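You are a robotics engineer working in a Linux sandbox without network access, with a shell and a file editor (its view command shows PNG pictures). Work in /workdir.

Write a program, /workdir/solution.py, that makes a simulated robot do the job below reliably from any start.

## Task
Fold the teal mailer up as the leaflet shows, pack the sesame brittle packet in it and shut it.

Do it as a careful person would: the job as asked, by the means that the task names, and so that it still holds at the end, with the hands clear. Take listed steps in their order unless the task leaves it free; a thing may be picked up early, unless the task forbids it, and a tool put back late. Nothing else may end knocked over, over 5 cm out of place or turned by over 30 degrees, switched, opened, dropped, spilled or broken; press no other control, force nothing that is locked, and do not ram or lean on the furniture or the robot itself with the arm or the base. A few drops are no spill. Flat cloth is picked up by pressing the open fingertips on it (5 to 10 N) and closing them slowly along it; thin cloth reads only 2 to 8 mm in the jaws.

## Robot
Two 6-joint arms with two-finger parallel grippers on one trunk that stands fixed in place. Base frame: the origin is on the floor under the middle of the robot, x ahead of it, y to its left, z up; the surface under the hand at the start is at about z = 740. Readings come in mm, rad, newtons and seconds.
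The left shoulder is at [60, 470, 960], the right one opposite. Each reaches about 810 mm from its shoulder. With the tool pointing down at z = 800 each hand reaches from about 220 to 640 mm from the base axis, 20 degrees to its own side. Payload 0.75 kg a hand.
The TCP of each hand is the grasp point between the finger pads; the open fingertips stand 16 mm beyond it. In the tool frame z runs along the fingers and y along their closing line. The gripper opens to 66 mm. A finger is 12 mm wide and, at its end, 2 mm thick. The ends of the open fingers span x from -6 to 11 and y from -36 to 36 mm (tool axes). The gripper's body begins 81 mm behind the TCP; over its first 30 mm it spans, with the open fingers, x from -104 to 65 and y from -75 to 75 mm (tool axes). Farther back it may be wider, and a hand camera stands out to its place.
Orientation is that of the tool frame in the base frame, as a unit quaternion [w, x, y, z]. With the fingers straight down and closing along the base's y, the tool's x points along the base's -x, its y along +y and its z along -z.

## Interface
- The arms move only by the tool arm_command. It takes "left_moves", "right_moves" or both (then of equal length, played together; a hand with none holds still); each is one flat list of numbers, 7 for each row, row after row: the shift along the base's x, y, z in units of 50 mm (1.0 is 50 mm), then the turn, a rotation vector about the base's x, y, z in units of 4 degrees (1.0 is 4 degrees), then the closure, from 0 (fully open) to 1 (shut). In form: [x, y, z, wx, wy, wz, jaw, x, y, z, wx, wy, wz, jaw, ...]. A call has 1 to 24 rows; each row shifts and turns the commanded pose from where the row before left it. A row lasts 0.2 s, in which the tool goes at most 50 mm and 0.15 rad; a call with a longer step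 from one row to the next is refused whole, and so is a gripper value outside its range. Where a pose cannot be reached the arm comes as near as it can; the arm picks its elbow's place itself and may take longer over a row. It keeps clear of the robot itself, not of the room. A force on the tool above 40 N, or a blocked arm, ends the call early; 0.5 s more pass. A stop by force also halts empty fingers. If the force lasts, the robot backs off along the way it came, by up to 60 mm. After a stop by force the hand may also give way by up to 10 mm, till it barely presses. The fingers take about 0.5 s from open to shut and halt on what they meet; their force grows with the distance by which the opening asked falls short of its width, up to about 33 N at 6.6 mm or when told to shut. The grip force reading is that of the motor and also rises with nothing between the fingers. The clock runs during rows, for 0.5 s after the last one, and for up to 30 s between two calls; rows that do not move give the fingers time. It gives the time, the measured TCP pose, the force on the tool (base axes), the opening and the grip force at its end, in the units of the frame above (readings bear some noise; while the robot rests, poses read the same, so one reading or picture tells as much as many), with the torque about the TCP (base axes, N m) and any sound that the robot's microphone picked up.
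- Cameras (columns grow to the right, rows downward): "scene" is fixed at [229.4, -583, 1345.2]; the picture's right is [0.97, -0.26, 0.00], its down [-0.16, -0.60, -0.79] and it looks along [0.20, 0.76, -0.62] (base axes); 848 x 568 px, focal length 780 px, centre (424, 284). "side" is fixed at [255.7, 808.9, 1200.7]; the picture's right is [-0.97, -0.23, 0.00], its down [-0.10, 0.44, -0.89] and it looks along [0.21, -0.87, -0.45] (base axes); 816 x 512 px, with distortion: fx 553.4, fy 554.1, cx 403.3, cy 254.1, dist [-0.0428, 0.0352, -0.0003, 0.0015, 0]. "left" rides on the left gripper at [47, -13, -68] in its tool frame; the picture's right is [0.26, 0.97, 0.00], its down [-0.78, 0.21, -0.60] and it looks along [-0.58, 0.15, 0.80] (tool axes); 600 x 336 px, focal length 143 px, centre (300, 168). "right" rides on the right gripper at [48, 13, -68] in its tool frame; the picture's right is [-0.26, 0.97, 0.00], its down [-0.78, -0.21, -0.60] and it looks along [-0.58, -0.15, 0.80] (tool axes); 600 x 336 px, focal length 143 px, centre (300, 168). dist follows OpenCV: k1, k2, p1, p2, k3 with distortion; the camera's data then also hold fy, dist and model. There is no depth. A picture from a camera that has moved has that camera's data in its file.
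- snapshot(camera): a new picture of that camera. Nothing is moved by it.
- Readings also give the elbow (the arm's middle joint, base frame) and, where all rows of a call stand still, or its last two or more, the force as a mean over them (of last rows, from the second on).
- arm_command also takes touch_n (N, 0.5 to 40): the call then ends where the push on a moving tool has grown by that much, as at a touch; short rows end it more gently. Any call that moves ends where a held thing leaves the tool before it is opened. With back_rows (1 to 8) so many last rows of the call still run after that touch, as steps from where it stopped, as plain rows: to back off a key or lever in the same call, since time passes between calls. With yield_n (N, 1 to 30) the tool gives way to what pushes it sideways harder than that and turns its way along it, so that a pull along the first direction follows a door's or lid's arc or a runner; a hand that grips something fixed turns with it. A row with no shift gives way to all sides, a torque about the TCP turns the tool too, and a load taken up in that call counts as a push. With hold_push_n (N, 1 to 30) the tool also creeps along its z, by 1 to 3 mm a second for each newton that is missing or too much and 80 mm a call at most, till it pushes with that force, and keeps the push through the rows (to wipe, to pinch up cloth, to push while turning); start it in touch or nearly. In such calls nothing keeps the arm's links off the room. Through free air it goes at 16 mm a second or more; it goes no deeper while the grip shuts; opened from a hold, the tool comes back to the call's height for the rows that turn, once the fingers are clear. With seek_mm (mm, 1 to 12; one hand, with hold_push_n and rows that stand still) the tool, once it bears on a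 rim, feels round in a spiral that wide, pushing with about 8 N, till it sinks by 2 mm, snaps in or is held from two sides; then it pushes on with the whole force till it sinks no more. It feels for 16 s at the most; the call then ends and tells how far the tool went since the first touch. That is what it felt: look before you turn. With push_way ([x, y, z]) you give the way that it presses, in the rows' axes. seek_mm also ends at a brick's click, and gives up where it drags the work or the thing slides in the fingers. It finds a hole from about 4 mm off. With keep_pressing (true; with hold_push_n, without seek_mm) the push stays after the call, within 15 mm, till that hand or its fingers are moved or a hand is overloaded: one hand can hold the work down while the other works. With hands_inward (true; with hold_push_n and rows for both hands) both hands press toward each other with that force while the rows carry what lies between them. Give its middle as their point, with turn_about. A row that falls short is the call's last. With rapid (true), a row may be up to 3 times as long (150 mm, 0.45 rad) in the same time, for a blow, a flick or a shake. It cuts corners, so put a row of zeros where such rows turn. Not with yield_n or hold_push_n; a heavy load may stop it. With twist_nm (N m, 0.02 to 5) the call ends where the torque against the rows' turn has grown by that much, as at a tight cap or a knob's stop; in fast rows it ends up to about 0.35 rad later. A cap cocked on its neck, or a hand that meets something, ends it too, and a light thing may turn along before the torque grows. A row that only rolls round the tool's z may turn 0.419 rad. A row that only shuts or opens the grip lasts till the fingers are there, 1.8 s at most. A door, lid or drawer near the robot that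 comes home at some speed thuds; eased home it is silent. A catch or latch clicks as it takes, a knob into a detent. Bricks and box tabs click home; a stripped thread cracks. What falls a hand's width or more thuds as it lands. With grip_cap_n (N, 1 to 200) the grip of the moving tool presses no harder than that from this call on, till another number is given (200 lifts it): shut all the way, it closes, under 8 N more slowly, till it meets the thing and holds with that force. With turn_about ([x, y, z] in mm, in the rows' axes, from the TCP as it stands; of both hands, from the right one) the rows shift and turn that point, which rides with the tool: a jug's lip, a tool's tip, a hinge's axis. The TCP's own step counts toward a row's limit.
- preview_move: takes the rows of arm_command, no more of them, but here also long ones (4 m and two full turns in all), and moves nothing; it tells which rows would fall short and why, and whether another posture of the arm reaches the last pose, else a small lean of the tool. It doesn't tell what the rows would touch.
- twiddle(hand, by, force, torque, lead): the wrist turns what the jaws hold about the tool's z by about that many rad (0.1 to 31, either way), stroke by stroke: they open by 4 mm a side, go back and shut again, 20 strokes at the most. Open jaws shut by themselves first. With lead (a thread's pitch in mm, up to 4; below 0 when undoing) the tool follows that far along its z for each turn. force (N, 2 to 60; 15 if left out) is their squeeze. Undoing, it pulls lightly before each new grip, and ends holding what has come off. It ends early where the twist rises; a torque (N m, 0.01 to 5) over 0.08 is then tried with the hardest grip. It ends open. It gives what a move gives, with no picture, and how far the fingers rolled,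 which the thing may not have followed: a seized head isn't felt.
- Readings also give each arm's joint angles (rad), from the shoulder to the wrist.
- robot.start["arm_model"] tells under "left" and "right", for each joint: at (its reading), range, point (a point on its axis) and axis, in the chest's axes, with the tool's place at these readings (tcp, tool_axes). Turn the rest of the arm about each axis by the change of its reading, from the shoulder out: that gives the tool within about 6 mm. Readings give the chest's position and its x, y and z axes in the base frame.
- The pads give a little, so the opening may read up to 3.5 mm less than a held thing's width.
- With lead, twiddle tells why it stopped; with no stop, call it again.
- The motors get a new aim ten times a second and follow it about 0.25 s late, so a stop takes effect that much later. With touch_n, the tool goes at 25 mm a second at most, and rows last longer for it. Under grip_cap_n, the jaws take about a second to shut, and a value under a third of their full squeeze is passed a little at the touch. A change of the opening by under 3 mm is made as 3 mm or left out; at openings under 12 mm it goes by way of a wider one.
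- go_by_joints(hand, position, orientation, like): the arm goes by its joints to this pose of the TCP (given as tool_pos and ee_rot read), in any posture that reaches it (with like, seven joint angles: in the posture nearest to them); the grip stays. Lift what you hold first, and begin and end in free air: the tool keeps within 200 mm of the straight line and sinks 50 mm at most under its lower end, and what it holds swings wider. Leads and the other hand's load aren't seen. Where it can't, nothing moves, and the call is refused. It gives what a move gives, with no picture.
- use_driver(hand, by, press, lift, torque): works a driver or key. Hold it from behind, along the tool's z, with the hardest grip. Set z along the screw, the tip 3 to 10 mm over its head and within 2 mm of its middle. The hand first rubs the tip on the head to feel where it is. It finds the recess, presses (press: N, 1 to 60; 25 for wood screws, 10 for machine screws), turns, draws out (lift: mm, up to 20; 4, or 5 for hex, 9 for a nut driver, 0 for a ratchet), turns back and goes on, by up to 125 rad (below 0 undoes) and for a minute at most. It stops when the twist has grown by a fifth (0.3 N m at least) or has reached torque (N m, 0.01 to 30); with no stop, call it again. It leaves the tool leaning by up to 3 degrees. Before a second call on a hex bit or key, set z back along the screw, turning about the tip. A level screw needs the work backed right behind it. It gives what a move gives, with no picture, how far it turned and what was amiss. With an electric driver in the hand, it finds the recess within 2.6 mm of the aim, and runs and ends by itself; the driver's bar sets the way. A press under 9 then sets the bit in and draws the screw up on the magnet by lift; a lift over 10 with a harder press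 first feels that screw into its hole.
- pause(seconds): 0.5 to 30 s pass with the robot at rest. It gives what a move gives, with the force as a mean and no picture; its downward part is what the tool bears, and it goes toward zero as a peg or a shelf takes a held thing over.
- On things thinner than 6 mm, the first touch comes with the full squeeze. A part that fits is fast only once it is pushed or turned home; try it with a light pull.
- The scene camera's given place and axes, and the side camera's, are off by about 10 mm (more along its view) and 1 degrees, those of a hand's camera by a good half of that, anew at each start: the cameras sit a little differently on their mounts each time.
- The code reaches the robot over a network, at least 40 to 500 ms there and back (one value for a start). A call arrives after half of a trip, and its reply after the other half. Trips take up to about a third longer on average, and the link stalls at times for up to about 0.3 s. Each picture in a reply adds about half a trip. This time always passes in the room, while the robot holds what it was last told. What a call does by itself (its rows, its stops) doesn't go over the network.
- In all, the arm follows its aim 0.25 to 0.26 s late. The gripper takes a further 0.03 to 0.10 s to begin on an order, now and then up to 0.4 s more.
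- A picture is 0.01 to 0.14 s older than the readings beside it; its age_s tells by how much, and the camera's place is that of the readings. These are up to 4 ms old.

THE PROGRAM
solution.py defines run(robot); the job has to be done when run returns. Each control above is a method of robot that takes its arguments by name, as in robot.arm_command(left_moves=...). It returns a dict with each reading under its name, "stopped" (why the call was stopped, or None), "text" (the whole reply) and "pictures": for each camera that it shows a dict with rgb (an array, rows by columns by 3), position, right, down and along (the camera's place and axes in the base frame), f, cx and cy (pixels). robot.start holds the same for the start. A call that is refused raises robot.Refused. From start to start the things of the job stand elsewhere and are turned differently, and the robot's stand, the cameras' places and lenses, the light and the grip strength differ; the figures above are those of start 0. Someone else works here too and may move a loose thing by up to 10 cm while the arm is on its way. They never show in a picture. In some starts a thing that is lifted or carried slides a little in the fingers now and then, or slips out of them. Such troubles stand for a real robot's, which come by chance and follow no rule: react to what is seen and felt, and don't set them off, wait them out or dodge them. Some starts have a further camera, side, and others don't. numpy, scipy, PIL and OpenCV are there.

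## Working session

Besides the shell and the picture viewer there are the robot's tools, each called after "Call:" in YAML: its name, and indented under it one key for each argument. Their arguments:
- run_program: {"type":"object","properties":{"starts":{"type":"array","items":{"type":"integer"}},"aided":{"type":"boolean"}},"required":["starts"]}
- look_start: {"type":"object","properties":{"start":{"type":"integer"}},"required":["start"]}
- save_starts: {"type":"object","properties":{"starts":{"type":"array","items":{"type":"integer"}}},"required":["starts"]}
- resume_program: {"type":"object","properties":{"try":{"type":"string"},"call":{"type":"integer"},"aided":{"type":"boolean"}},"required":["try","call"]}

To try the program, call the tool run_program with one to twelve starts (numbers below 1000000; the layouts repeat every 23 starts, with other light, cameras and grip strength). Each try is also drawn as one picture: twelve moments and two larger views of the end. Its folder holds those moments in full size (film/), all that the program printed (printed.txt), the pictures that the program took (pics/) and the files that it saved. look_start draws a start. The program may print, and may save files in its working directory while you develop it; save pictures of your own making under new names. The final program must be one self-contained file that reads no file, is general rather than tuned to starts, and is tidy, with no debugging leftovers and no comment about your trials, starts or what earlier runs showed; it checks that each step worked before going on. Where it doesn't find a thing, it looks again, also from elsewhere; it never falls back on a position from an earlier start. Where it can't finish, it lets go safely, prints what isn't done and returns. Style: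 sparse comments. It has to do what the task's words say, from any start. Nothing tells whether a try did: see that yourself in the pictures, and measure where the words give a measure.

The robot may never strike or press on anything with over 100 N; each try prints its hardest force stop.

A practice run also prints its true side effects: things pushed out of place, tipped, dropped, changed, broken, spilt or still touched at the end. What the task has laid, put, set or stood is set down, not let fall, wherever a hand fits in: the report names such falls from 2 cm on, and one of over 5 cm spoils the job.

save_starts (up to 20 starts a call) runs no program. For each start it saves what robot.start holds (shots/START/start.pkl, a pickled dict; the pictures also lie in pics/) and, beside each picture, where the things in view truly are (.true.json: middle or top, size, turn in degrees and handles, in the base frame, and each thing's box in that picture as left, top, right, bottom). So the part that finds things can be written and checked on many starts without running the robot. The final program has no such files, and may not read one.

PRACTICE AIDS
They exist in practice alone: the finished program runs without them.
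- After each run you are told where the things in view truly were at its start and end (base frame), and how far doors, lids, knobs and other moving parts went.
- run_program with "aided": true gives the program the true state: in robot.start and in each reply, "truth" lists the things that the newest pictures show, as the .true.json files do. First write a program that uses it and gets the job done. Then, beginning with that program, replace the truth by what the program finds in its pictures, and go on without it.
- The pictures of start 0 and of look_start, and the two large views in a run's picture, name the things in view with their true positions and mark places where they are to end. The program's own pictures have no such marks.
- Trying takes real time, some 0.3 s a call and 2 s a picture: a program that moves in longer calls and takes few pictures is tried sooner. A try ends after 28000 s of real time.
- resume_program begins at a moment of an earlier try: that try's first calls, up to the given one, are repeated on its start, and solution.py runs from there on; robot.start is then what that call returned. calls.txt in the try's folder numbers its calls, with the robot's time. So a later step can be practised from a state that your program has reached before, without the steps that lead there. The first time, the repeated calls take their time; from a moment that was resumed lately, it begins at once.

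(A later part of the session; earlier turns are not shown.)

```bash
cd /workdir && cat sight.py; cat solution.py
```

```text
import cv2

from core import *

HALF = 1.35


def flat_pattern():
    """Panels as name: (parent, a point on the crease, the way out from it, outline), u along the box, v to the lid."""
    def mirrored(half):
        return half + [(-u, v) for u, v in half[::-1]]

    def arc(u, v, radius, end):
        return [(u + radius * c, v + radius * s) for c, s in map(cos_sin, np.linspace(0, end, 5))]
    panels = {"base": (None, (0, 0), (0, 1), mirrored([(85.9, -54), (85.9, 54)])),
              "front": ("base", (0, -54), (0, -1), mirrored([(83.5, -54), (83.5, -107.8)] + arc(0, -107.8, 10.5, 80))),
              "back": ("base", (0, 54), (0, 1), mirrored([(83.5, 54), (83.5, 107)])),
              "lid": ("back", (0, 107), (0, 1), mirrored([(76, 107), (76, 211.6)])),
              "tuck": ("lid", (0, 211.6), (0, 1), mirrored([(70.4, 211.6)] + arc(48.4, 238.3, 22, 90)))}
    ear = [(82.4, 56.7), (130, 56.7), (133.3, 60), (133.3, 89.7), (108, 104), (82.4, 106)]
    wing = [(74.5, 206.5), (119.3, 191), (119.3, 155), (112, 141), (103, 127.8), (91, 116), (79, 108.8), (74.5, 108.8)]
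    for s, side in ((-1, "left "), (1, "right ")):
        for name, parent, outline in (
                ("front ear", "front", [(u, -v) for u, v in ear]), ("back ear", "back", ear),
                ("outer", "base", [(85.9, 55.5), (138.8, 55.5), (138.8, -55.5), (85.9, -55.5)]),
                ("top", side + "outer", [(138.8, 51.5), (145.6, 51.5), (145.6, -51.5), (138.8, -51.5)]),
                ("inner", side + "top", [(145.6, 51.3), (198.7, 48.5), (198.7, -48.5), (145.6, -51.3)]),
                ("wing", "lid", wing)):
            panels[side + name] = (parent, (s * outline[0][0], 0), (s, 0), [(s * u, v) for u, v in outline])
    return panels


class Blank:
    """The mailer as flat panels of board on hinges."""

    GRAIN, CORNER = 0.25, np.array([-210, -115])

    def __init__(self):
        panels = flat_pattern()
        self.names = list(panels)
        self.parent = [self.names.index(p[0]) if p[0] else -1 for p in panels.values()]
        self.pivot = np.array([(*p[1], 0) for p in panels.values()], float)
        self.axis = np.array([(p[2][1], -p[2][0], 0) for p in panels.values()], float)
        count = len(panels)
        self.carries, self.joined = np.eye(count, dtype=bool), np.zeros((count, count + 1), bool)
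        self.map, rims = np.full((1530, 1680), count, np.uint8), []
        for k, (_, _, _, outline) in enumerate(panels.values()):
            if k:
                self.carries[:, k] |= self.carries[:, self.parent[k]]
                self.joined[k, self.parent[k]] = self.joined[self.parent[k], k] = True
            rims += self.cut(np.array(outline, float), k, k)
        for corner in ((1, 1), (1, -1), (-1, 1), (-1, -1)):
            rims += self.cut(np.array([(75.4, 18.3), (80, 18.3), (80, 40.4), (75.4, 40.4)]) * corner, 0, count)
        rims = np.array(rims)
        self.rim, self.outward, self.rim_panel = rims[:, :3], rims[:, 3:6], rims[:, 6].astype(int)
        coarse = self.map[20::44, 20::44]
        v, u = np.nonzero(coarse < count)
        self.dots, self.dot_panel = np.c_[(np.c_[u, v] * 44 + 20) * self.GRAIN + self.CORNER, 0 * u], coarse[v, u]
        solid = cv2.morphologyEx(np.pad(coarse < count, 4).astype("u1"), cv2.MORPH_CLOSE, np.ones((3, 3)))
        self.inner_dots = self.dots[cv2.erode(solid, np.ones((5, 5)))[v + 4, u + 4] > 0]

    def cut(self, outline, panel, fill):
        """Paint an outline into the map; gives points along it with their outward directions."""
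        cv2.fillPoly(self.map, [np.round((outline - self.CORNER) / self.GRAIN).astype("i4")], fill)
        sense = np.sign(cv2.contourArea(outline.astype("f4"), oriented=True)) * (1 if fill == panel else -1)
        points = []
        for a, b in zip(outline, np.roll(outline, -1, 0)):
            n, (du, dv) = max(1, int(np.linalg.norm(b - a) / 4)), sense * unit(b - a)
            points += [(*(a + (b - a) * (k + 0.5) / n), 0, dv, -du, 0, panel) for k in range(n)]
        return points

    def frames(self, shape):
        """Axes and origin of each panel for a pose (x, y, yaw) followed by the hinge angles."""
        spins = turn(self.axis * np.radians(shape[2:2 + len(self.names), None]))
        R, t = [about_z(shape[2])], [np.array([*shape[:2], TABLE + HALF])]
        for parent, pivot, spin in list(zip(self.parent, self.pivot, spins))[1:]:
            t.append(t[parent] + R[parent] @ (pivot - spin @ pivot))
            R.append(R[parent] @ spin)
        return np.array(R), np.array(t)

    def cast(self, frames, eye, rays):
        """Which panel each ray meets first (-1 for none), and whether on a teal face rather than a cut edge."""
        depth, panel, teal = np.full(len(rays), np.inf), np.full(len(rays), -1), np.zeros(len(rays), bool)
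        for k, (R, t) in enumerate(zip(*frames)):
            origin, way = (eye - t) @ R, rays @ R + 1e-9
            reach = (np.sign(origin[2]) * np.array([[HALF], [0], [-HALF]]) - origin[2]) / way[:, 2]
            u, v = [np.clip((origin[i] - self.CORNER[i] + reach * way[:, i]) / self.GRAIN + 0.5, 0, n - 1).astype(int)
                    for i, n in enumerate(self.map.shape[::-1])]
            found = self.map[v, u]
            hit = (found == k).any(0) & (reach[1] > 0) & (reach[1] < depth)
            depth[hit], panel[hit] = reach[1, hit], k
            teal[hit] = ((found[0] == k) | self.joined[k, found[0]])[hit]
        return panel, teal

    def contour(self, frames, view):
        """Visible edges of the teal: points, their panels, pixels and the picture's directions out of the teal."""
        R, t = (f[self.rim_panel] for f in frames)
        middle, outward = np.einsum("nij,nj->ni", R, self.rim) + t, np.einsum("nij,nj->ni", R, self.outward)
        near = R[:, :, 2] * HALF * np.sign(((view.eye - t) * R[:, :, 2]).sum(1, keepdims=True))
        index = np.r_[np.arange(len(t)), np.nonzero(((view.eye - middle) * outward).sum(1) > 0)[0]]
        points = np.r_[middle + near, (middle - near)[index[len(t):]]]
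        seen = view.shows(points)
        points, index = points[seen], index[seen]
        pixels = view.pixels(points)
        along = view.pixels(points + np.cross(R[index, :, 2], outward[index])) - pixels
        spacing = np.linalg.norm(along, axis=1) + 1e-9
        normals = along[:, ::-1] * [1, -1] / spacing[:, None]
        aside = normals @ view.axes[:, :2].T * (view.depth(points) / view.focal[0])[:, None]
        rays = np.concatenate([points + k * aside - view.eye for k in (-0.7, 0.7, -1.8, 1.8)])
        panel, teal = (a.reshape(4, -1) for a in self.cast(frames, view.eye, rays))
        keep = (panel[:2] == self.rim_panel[index]).any(0) & (teal[0] != teal[1]) & (teal[:2] == teal[2:]).all(0)
        normals *= np.where(teal[0], 1, -1)[:, None]
        return points[keep], self.rim_panel[index][keep], pixels[keep], normals[keep], 4 * spacing[keep]


def sample(image, pixels):
    return cv2.remap(image, *np.moveaxis(pixels.astype("f4"), -1, 0), cv2.INTER_LINEAR, borderMode=cv2.BORDER_REPLICATE)


class View:
    """A picture with its camera's place, and what in it is teal or is the dark robot."""

    def __init__(self, name, picture):
        self.name, self.rgb = name, picture["rgb"]
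        self.eye = np.array(picture["position"], float)
        self.axes = Rotation.from_matrix(np.array([picture[k] for k in ("right", "down", "along")]).T).as_matrix()
        self.given = (self.eye, self.axes)
        self.focal = np.array([picture["f"], picture.get("fy", picture["f"])], float)
        self.centre, self.lens = np.array([picture["cx"], picture["cy"]]) - 0.5, picture.get("dist")
        rgb = cv2.GaussianBlur(self.rgb.astype("f4"), (0, 0), 0.7)
        some = rgb[::4, ::4].reshape(-1, 3) + 1
        greys = np.r_[some[(some.min(1) > 0.72 * some.max(1)) & (some.max(1) > np.median(some.max(1)))], np.ones((300, 3))]
        red, green, blue = cv2.split(rgb / np.median(greys / greys[:, 1:2], axis=0).astype("f4"))
        self.warmth = np.log((red + 6) / (blue + 6))
        self.light, self.chroma = np.maximum(red, np.maximum(green, blue)), (green + blue) / 2 - red
        self.purity = self.chroma / (self.light + 12) * (np.abs(green - blue) < 0.6 * np.abs(self.chroma) + 8)
        self.teal = np.clip((self.purity - 0.2) / 0.15, 0, 1)
        dark = (self.light < 0.45 * np.percentile(self.light, 92)) & (np.abs(self.chroma) < 13)
        self.dark = cv2.dilate(cv2.morphologyEx(dark.astype("f4"), cv2.MORPH_OPEN, np.ones((6, 6))), np.ones((5, 5)))

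    def depth(self, points):
        return (points - self.eye) @ self.axes[:, 2]

    def pixels(self, points):
        local = (points - self.eye) @ self.axes
        flat = local[..., :2] / np.maximum(local[..., 2:], 1)
        if self.lens is not None:
            r2 = np.minimum((flat * flat).sum(-1, keepdims=True), 2)
            flat = flat * (1 + r2 * (self.lens[0] + r2 * (self.lens[1] + r2 * self.lens[4])))
        return flat * self.focal + self.centre

    def shows(self, points):
        pixels = self.pixels(points)
        return (self.depth(points) > 15) & ((pixels > 2) & (pixels < np.array(self.light.shape[::-1]) - 3)).all(-1)

    def scan(self, image, points, weights, poses, beyond=0):
        """For each pose of a grid, the weighted sum of an image over the points of a thing that lies so."""
        image, (shifts, yaws) = np.pad(image.astype("f4"), 1, constant_values=beyond), poses
        return np.array([sample(image, self.pixels(shifts[:, None] + points @ about_z(yaw).T) + 1) @ weights for yaw in yaws])

    def edges(self, pixels, normals, reach):
        """Offsets along the normals, and for each of them whether the teal ends there, facing the same way."""
        steps = np.arange(-reach - 3, reach + 3.1, 0.5)
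        line = pixels[:, None] + steps[:, None] * normals[:, None]
        before, after = (sample(self.chroma, line + s * normals[:, None, ::-1] * [1, -1]) for s in (-1.2, 1.2))
        chroma, purity = (before + after + sample(self.chroma, line)) / 3, sample(self.purity, line)
        drop = chroma[:, 4:-8] - chroma[:, 8:-4]
        inside, outside = purity[:, 2:-10], np.minimum(purity[:, 8:-4], purity[:, 10:-2])
        found = (inside > 0.28) & (outside < 0.62 * inside) & (drop > 0.2 * chroma[:, 2:-10] + 2)
        found &= (np.abs(before - after)[:, 6:-6] < 0.6 * drop) & (sample(self.dark, line[:, 8:-4]) < 0.5)
        left, middle, right = drop[:, :-2], drop[:, 1:-1], drop[:, 2:]
        found = found[:, 1:-1] & (middle >= left) & (middle > right)
        return steps[7:-7] + 0.25 * (left - right) / np.minimum(left + right - 2 * middle, -1e-6) * found, found


def find_mount(hand, view):
    """Where the hand's camera sits in the tool frame, from the outline of the fingertips in its picture."""
    eye, axes = (view.eye - hand.p) @ hand.R, hand.R.T @ view.axes
    half, points, tangents = hand.opening / 2, [], []
    for s in (-1, 1):
        for a, b, n in (((-9.7, half + 2.4, -8), (-2, half + 0.2, 14), 10), ((0.7, half, 16), (5.9, half, 16), 6),
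                        ((8.6, half + 4.6, 13), (12.5, half + 10.9, -4), 10)):
            points += list(np.linspace(a, b, n) * [1, s, 1])
            tangents += [s * unit(np.subtract(b, a)) * [1, s, 1]] * n
    points = np.array(points)

    def pixels(points, change):
        view.eye, view.axes = eye + change[:3], turn(change[3:]) @ axes
        return view.pixels(points)
    along = pixels(points + tangents, np.zeros(6)) - pixels(points, np.zeros(6))
    normals = along[:, ::-1] * [1, -1] / np.linalg.norm(along, axis=1, keepdims=True)
    shifts = np.mgrid[-18:18.1:1.5, -12:12.1:1.5, -18:18.1:1.5].reshape(3, -1).T
    tried, level = pixels(points - shifts[:, None], np.zeros(6)), np.log(view.light + 10)
    contrast = np.clip(sample(level, tried + 2 * normals) - sample(level, tried - 2 * normals), -0.2, 0.4).mean(1)
    change, steps = np.r_[shifts[contrast.argmax()], 0, 0, 0], np.arange(-4, 4.1, 0.25)
    for _ in range(3):
        guess = pixels(points, change)
        profile = sample(view.light, guess[:, None] + steps[:, None] * normals[:, None])
        rise = profile[:, 4:] - profile[:, :-4]
        peak = np.maximum(rise - 0.6 * rise.max(1, keepdims=True), 0) + 1e-9
        seen, trust = guess + (peak @ steps[2:-2] / peak.sum(1))[:, None] * normals, (rise.max(1) > 5) / 0.4
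        change = least_squares(lambda c: np.r_[((pixels(points, c) - seen) * normals).sum(1) * trust,
                                               c / [5, 5, 5, 0.009, 0.009, 0.009]], change, loss="soft_l1").x
    return eye + change[:3], turn(change[3:]) @ axes


class Fit:
    """A state fitted to pictures, with how much of each panel's edge was expected in them and how much found."""

    def __init__(self, x, cov, found, expected):
        self.x, self.cov, self.found, self.expected = x, cov, found, expected
        self.share, self.score = (found.sum() + 4) / (expected.sum() + 6), 1.6 * found.sum() - 0.6 * expected.sum()


class Belief:
    """The mailer's pose and hinge angles and the errors of arms and fixed cameras, with their covariance."""

    SLOTS = {"left": (19, 43), "right": (25, 49), "scene": (31,), "side": (37,)}
    JOINTS = np.array([7, 5, 5, 40, 25, 40]) / 1000
    PLAY = np.array([1.5, 3, 4, 6, 6, 6]) / 1000

    def __init__(self, hands):
        self.blank, self.hands = Blank(), {hand.name: hand for hand in hands}
        self.x = np.r_[400, 130, np.zeros(17), [0, -0.006, -0.006, 0, 0.014, 0] * 2, np.zeros(24)]
        camera = [12, 12, 12, 0.016, 0.016, 0.016]
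        self.cov = np.diag(np.r_[15, 15, 4, np.full(16, 0.3), self.JOINTS, self.JOINTS, camera, camera, self.PLAY, self.PLAY] ** 2)
        self.last_joints, self.free = {hand.name: hand.joints for hand in hands}, np.ones(19)

    def index(self, hinge):
        return self.blank.names.index(hinge) + 2

    def error(self, name, x):
        return sum(x[slot:slot + 6] for slot in self.SLOTS[name])

    def expect(self, hinge, angle, spread):
        i = self.index(hinge)
        if self.free[i]:
            self.cov[i], self.cov[:, i] = 0, 0
            self.x[i], self.cov[i, i] = angle, spread ** 2

    def fix(self, hinge, angle):
        self.expect(hinge, angle, 0.3)
        self.free[self.index(hinge)] = 0

    def loosen(self, shift, hinges=0.0):
        """Allow for the mailer having slid by about so many mm, and its creased hinges having turned a little."""
        spread = np.r_[shift, shift, 0.4 * shift, hinges * np.where(np.abs(self.x[3:19]) > 3, 1, 0.15)]
        self.cov[:19, :19] += np.diag(self.free * spread ** 2)

    def forget_play(self, hand):
        """The part of an arm's error that depends on its posture holds only near where it was seen."""
        slot, keep = self.SLOTS[hand.name][1], np.ones(len(self.x))
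        kept = keep[slot:slot + 6] = 0.9 * np.exp(-np.linalg.norm(hand.joints - self.last_joints[hand.name]) / 0.8)
        self.x, self.cov = self.x * keep, self.cov * keep * keep[:, None]
        self.cov[slot:slot + 6, slot:slot + 6] += np.diag((1 - kept ** 2) * self.PLAY ** 2)
        self.last_joints[hand.name] = hand.joints

    def adopt(self, fit):
        self.x, self.cov = fit.x.copy(), fit.cov.copy()
        for name, hand in self.hands.items():
            hand.correct(self.error(name, self.x))

    def aim(self, view, x):
        """Put a view's camera where a state has it; gives its turning and sliding with each of its six errors."""
        error = self.error(view.name, x)
        if view.name in self.hands:
            hand = self.hands[view.name]
            p, R, axes, points = hand.arm.chain(view.joints + error)
            view.eye, view.axes = p + R @ hand.mount[0], R @ hand.mount[1]
            return axes, np.cross(points, axes)
        view.eye, view.axes = view.given[0] + error[:3], turn(error[3:]) @ view.given[1]
        return np.r_[np.zeros((3, 3)), np.eye(3)], np.r_[np.eye(3), np.cross(view.eye, np.eye(3))]

    def measure(self, view, x):
        """The mailer's edges in a view, and how many pixels each moves with each number of the state."""
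        blank, (spins, slides) = self.blank, self.aim(view, x)
        R, t = frames = blank.frames(x)
        points, panels, pixels, normals, spacing = blank.contour(frames, view)
        slope = np.stack([((view.pixels(points + d * 0.1) - pixels) * normals).sum(1) / 0.1 for d in np.eye(3)], 1)
        moment, J = np.cross(points, slope), np.zeros((len(points), len(x)))
        axes, pivots = np.einsum("nij,nj->ni", R, blank.axis), np.einsum("nij,nj->ni", R, blank.pivot) + t
        axes[0] = -DOWN
        J[:, :2] = slope[:, :2]
        J[:, 2:19] = np.radians(moment @ axes.T + slope @ np.cross(pivots, axes).T) * blank.carries[:, panels].T
        for slot in self.SLOTS[view.name]:
            J[:, slot:slot + 6] = -moment @ spins.T - slope @ slides.T
        noise = np.hypot(0.5, 0.5 * np.linalg.norm(slope, axis=1))
        return pixels, normals, J, noise, np.minimum(spacing / 6, 1), panels

    def refine(self, views, x, narrowing=(1, 0.7, 0.5, 0.35, 0.22, 0.14, 0.08, 0.04, 0)):
        """Draw the model's edges onto the pictures', from a first guess, with the belief as the prior."""
        prior, count = np.linalg.inv(self.cov), len(self.blank.names)
        for share in narrowing:
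            A, b, found, expected = prior.copy(), prior @ (self.x - x), np.zeros(count), np.zeros(count)
            for view in views:
                pixels, normals, J, noise, weight, panels = self.measure(view, x)
                if len(J):
                    spread = np.hypot(noise, np.minimum(share * np.sqrt(((J @ self.cov) * J).sum(1)), 16))
                    offsets, ends = view.edges(pixels, normals, int(min(2.5 * spread.max(), 36)) + 1)
                    odds = ends * np.exp(-0.5 * (offsets / spread[:, None]) ** 2)
                    miss, trust = (odds * offsets).sum(1) / (odds.sum(1) + 1e-9), odds.sum(1) / (odds.sum(1) + 0.05)
                    w = weight * trust / (6 * noise ** 2 + spread ** 2)
                    A, b = A + J.T @ (J * w[:, None]), b + J.T @ (w * miss)
                    hit, clear = odds.max(1) > 0.15, sample(view.dark, (pixels + 2 * normals)[None])[0] < 0.5
                    found += np.bincount(panels, weight * hit, count)
                    expected += np.bincount(panels, weight * (hit | clear), count)
            x = x + np.linalg.solve(A, b)
        return Fit(x, np.linalg.inv(A), found, expected)

    def confirms(self, fit, hinge):
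        i = self.index(hinge)
        carried = self.blank.carries[i - 2]
        return fit.cov[i, i] < 16 and fit.found[carried].sum() > 0.55 * fit.expected[carried].sum() + 1

    def sweep(self, views, x, hinge):
        """The state with the angle of one hinge that the pictures bear out best."""
        i, tries = self.index(hinge), []
        for angle in sorted(np.arange(-70, 171, 8), key=lambda a: abs(a - x[i])):
            self.expect(hinge, angle, 4)
            self.x[3:19] = np.where(np.arange(3, 19) == i, angle, x[3:19])
            tries.append((self.refine(views, self.x, (0.6,)).score - 0.02 * abs(angle - x[i]), self.x.copy()))
        self.x = max(tries, key=lambda t: t[0])[1]
        return self.x

    def search(self, views, x, reach, spin, step):
        """The state with the pose, near its own, at which the mailer lies best on what is teal in the pictures."""
        blank, poses = self.blank, pose_grid(x, reach, spin, step, 0.7 * step)
        R, t = (f[blank.dot_panel[::5]] for f in blank.frames(np.r_[0, 0, 0, x[3:]]))
        dots = np.einsum("nij,nj->ni", R, blank.dots[::5]) + t
        for view in views:
            self.aim(view, x)
        scores = sum(v.scan(np.maximum(v.teal, 0.7 * v.dark), dots, np.ones(len(dots)), poses, 0.7) for v in views)
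        return np.r_[best_pose(poses, scores), x[3:]]


def pose_grid(pose, reach, spin, step, spin_step):
    shifts = np.mgrid[-reach[0]:reach[0] + 0.1:step, -reach[1]:reach[1] + 0.1:step, :1].reshape(3, -1).T
    return shifts + [*pose[:2], 0], pose[2] + np.arange(-spin, spin + 0.1, spin_step)


def best_pose(poses, scores):
    yaw, shift = np.unravel_index(scores.argmax(), scores.shape)
    return np.array([*poses[0][shift, :2], wrap(poses[1][yaw])])


def find_packet(views, near, reach, least=0.4, top=TABLE + 26):
    """The packet's pose from the white label in its tan top, or None."""
    ends = [(u, v) for u in (-48, -39.5, 39.5, 48) for v in (-16, 0, 16)]
    rim = [(u, v) for u in (-30, -10, 10, 30) for v in (-22, 22)]
    label = [(u, v) for u in (-34.5, -12, 12, 34.5) for v in (-17.5, 17.5)] + [(-34.5, 0), (34.5, 0)]
    points = np.array([(u, v, top) for u, v in ends + rim + label])
    weights = np.r_[np.full(len(ends), 0.7 / len(ends)), np.full(len(rim), 0.3 / len(rim)), np.full(len(label), -1 / len(label))]
    best = (least, None)
    for view in views:
        tan, pose = np.clip((view.warmth - 0.25) / 0.35, 0, 1) * (1 - view.dark), np.array([*near[:2], 0])
        for grid in ((reach, 85, 4, 10), ((6, 6), 9, 0.75, 1)):
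            poses = pose_grid(pose, *grid)
            scores = view.scan(tan, points, weights, poses)
            pose = best_pose(poses, scores)
        best = max(best, (scores.max(), pose), key=lambda b: b[0])
    return best[1]


def find_corner(views, pose):
    """The grey table's near edge (x) and right end (y), where the floor and the wooden table begin."""
    xs, ys = np.arange(150, 560, 3), np.arange(-450, pose[1] + 150, 3)
    points, grey = np.stack(np.meshgrid(xs, ys, [TABLE], indexing="ij"), -1)[:, :, 0], 0
    for view in views:
        evidence = np.where(view.dark > 0, -0.1, np.where(view.warmth < 0.2, 1, -1)).astype("f4")
        grey += sample(evidence, view.pixels(points)) * view.shows(points)
    gain = np.sign(grey)[::-1, ::-1].cumsum(0).cumsum(1)[::-1, ::-1]
    i, j = np.unravel_index(gain.argmax(), gain.shape)
    return np.array([xs[i], ys[j]], float)
import sys; sys.path.insert(0,'/workdir')
from dev import *
def run(robot):
    Make(robot,[]).go_on('')
```

```bash
cd /workdir && sed -n 300,348p steps.py
```

```text
    def wall(self, name, height):
        """Where the front or back wall stands at a height, along the box's width."""
        return (54 + height / np.tan(np.radians(self.angle(name)))) * (1 if name == "back" else -1)

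    def side_of(self, hand):
        return 1 if hand is self.right else -1

    def pinch_front(self, hand, off_middle, lean):
        """Take the front wall between the fingers; once the wings are folded, only its middle is free."""
        s, height, via = self.side_of(hand), 37, -4
        if self.angle(hand.name + " wing") > 40:
            off_middle, lean, height, via = -8, 10, 29, -25
        self.enter(hand, (off_middle * s, self.wall("front", height), height), (lean * s, 0, -90 - 90 * s), 0.4, TIP,
                   height=120, clear=67 - height, via=(0, via))
        self.go(hand, ((off_middle * s, self.wall("front", height), height),), (None, None, 1), (), (), step=8)
        self.belief.loosen(2)

    def clamp(self, hand):
        self.pinch_front(hand, 35, 28)
        self.bear(hand, hand.at(), DOWN * 11)
        self.belief.expect("front", max(self.angle("front"), 89), 3)
        self.note("clamped", hand)

    def unclamp(self, hand):
        here = self.local(hand)
        self.go(hand, (None, None, None, (0, 0, 0)), (None, None, 0.5), (), ((*here[:2], 72),), ((here[0], -85, 85),),
                ((here[0] + 50 * self.side_of(hand), -80, 130),))
        self.belief.expect("front", self.angle("front") - 3, 5)
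        self.belief.loosen(2)

    def fold_ear(self, hand, name):
        s, back = self.side_of(hand), name == "back"
        hinge = Hinge((82.4 * s, self.wall(name, 30), 24), (s, 0, 0), (0, -1 if back else 1, 0))
        if back:
            way = [(-52, 54, 48, -10, 20), (-30, 42, 48, -10, 25), (0, 42, 40, -8, 35), (30, 42, 30, -10, 45),
                   (65, 42, 20, -10, 55), (100, 40, 18, -12, 62), (125, 40, 12, -20, 70), (144, 38, 12, -22, 70)]
        else:
            way = [(-35, 42, 18, -5, 82), (45, 40, 18, -5, 82), (120, 38, 18, -5, 82), (135, 38, 15, -2, 82)]
        way = [(a, r, (s * u, v, -90 - camera * s), 0, 2.5 * (a > 0)) for a, r, u, v, camera in way]
        self.enter(hand, hinge.at(*way[0][:2]), way[0][2], 1, TIP, height=110, via=(25 * s, 0))
        self.arc(hand, hinge, *way, step=12)
        self.robot.pause(seconds=4)
        self.note("ear over", hand)
        lean = way[-2][2]
        self.go(hand, *[(hinge.at(a, r) + [0, 0, z], lean, None, (0, 0, 0))
                        for a, r, z in ((128, 40, 0), (105, 44, 3), (88, 50, 14), (85, 54, 40))], step=12)
        self.go(hand, ((130 * s, -20, 110),))
        self.note("ear free", hand)
```

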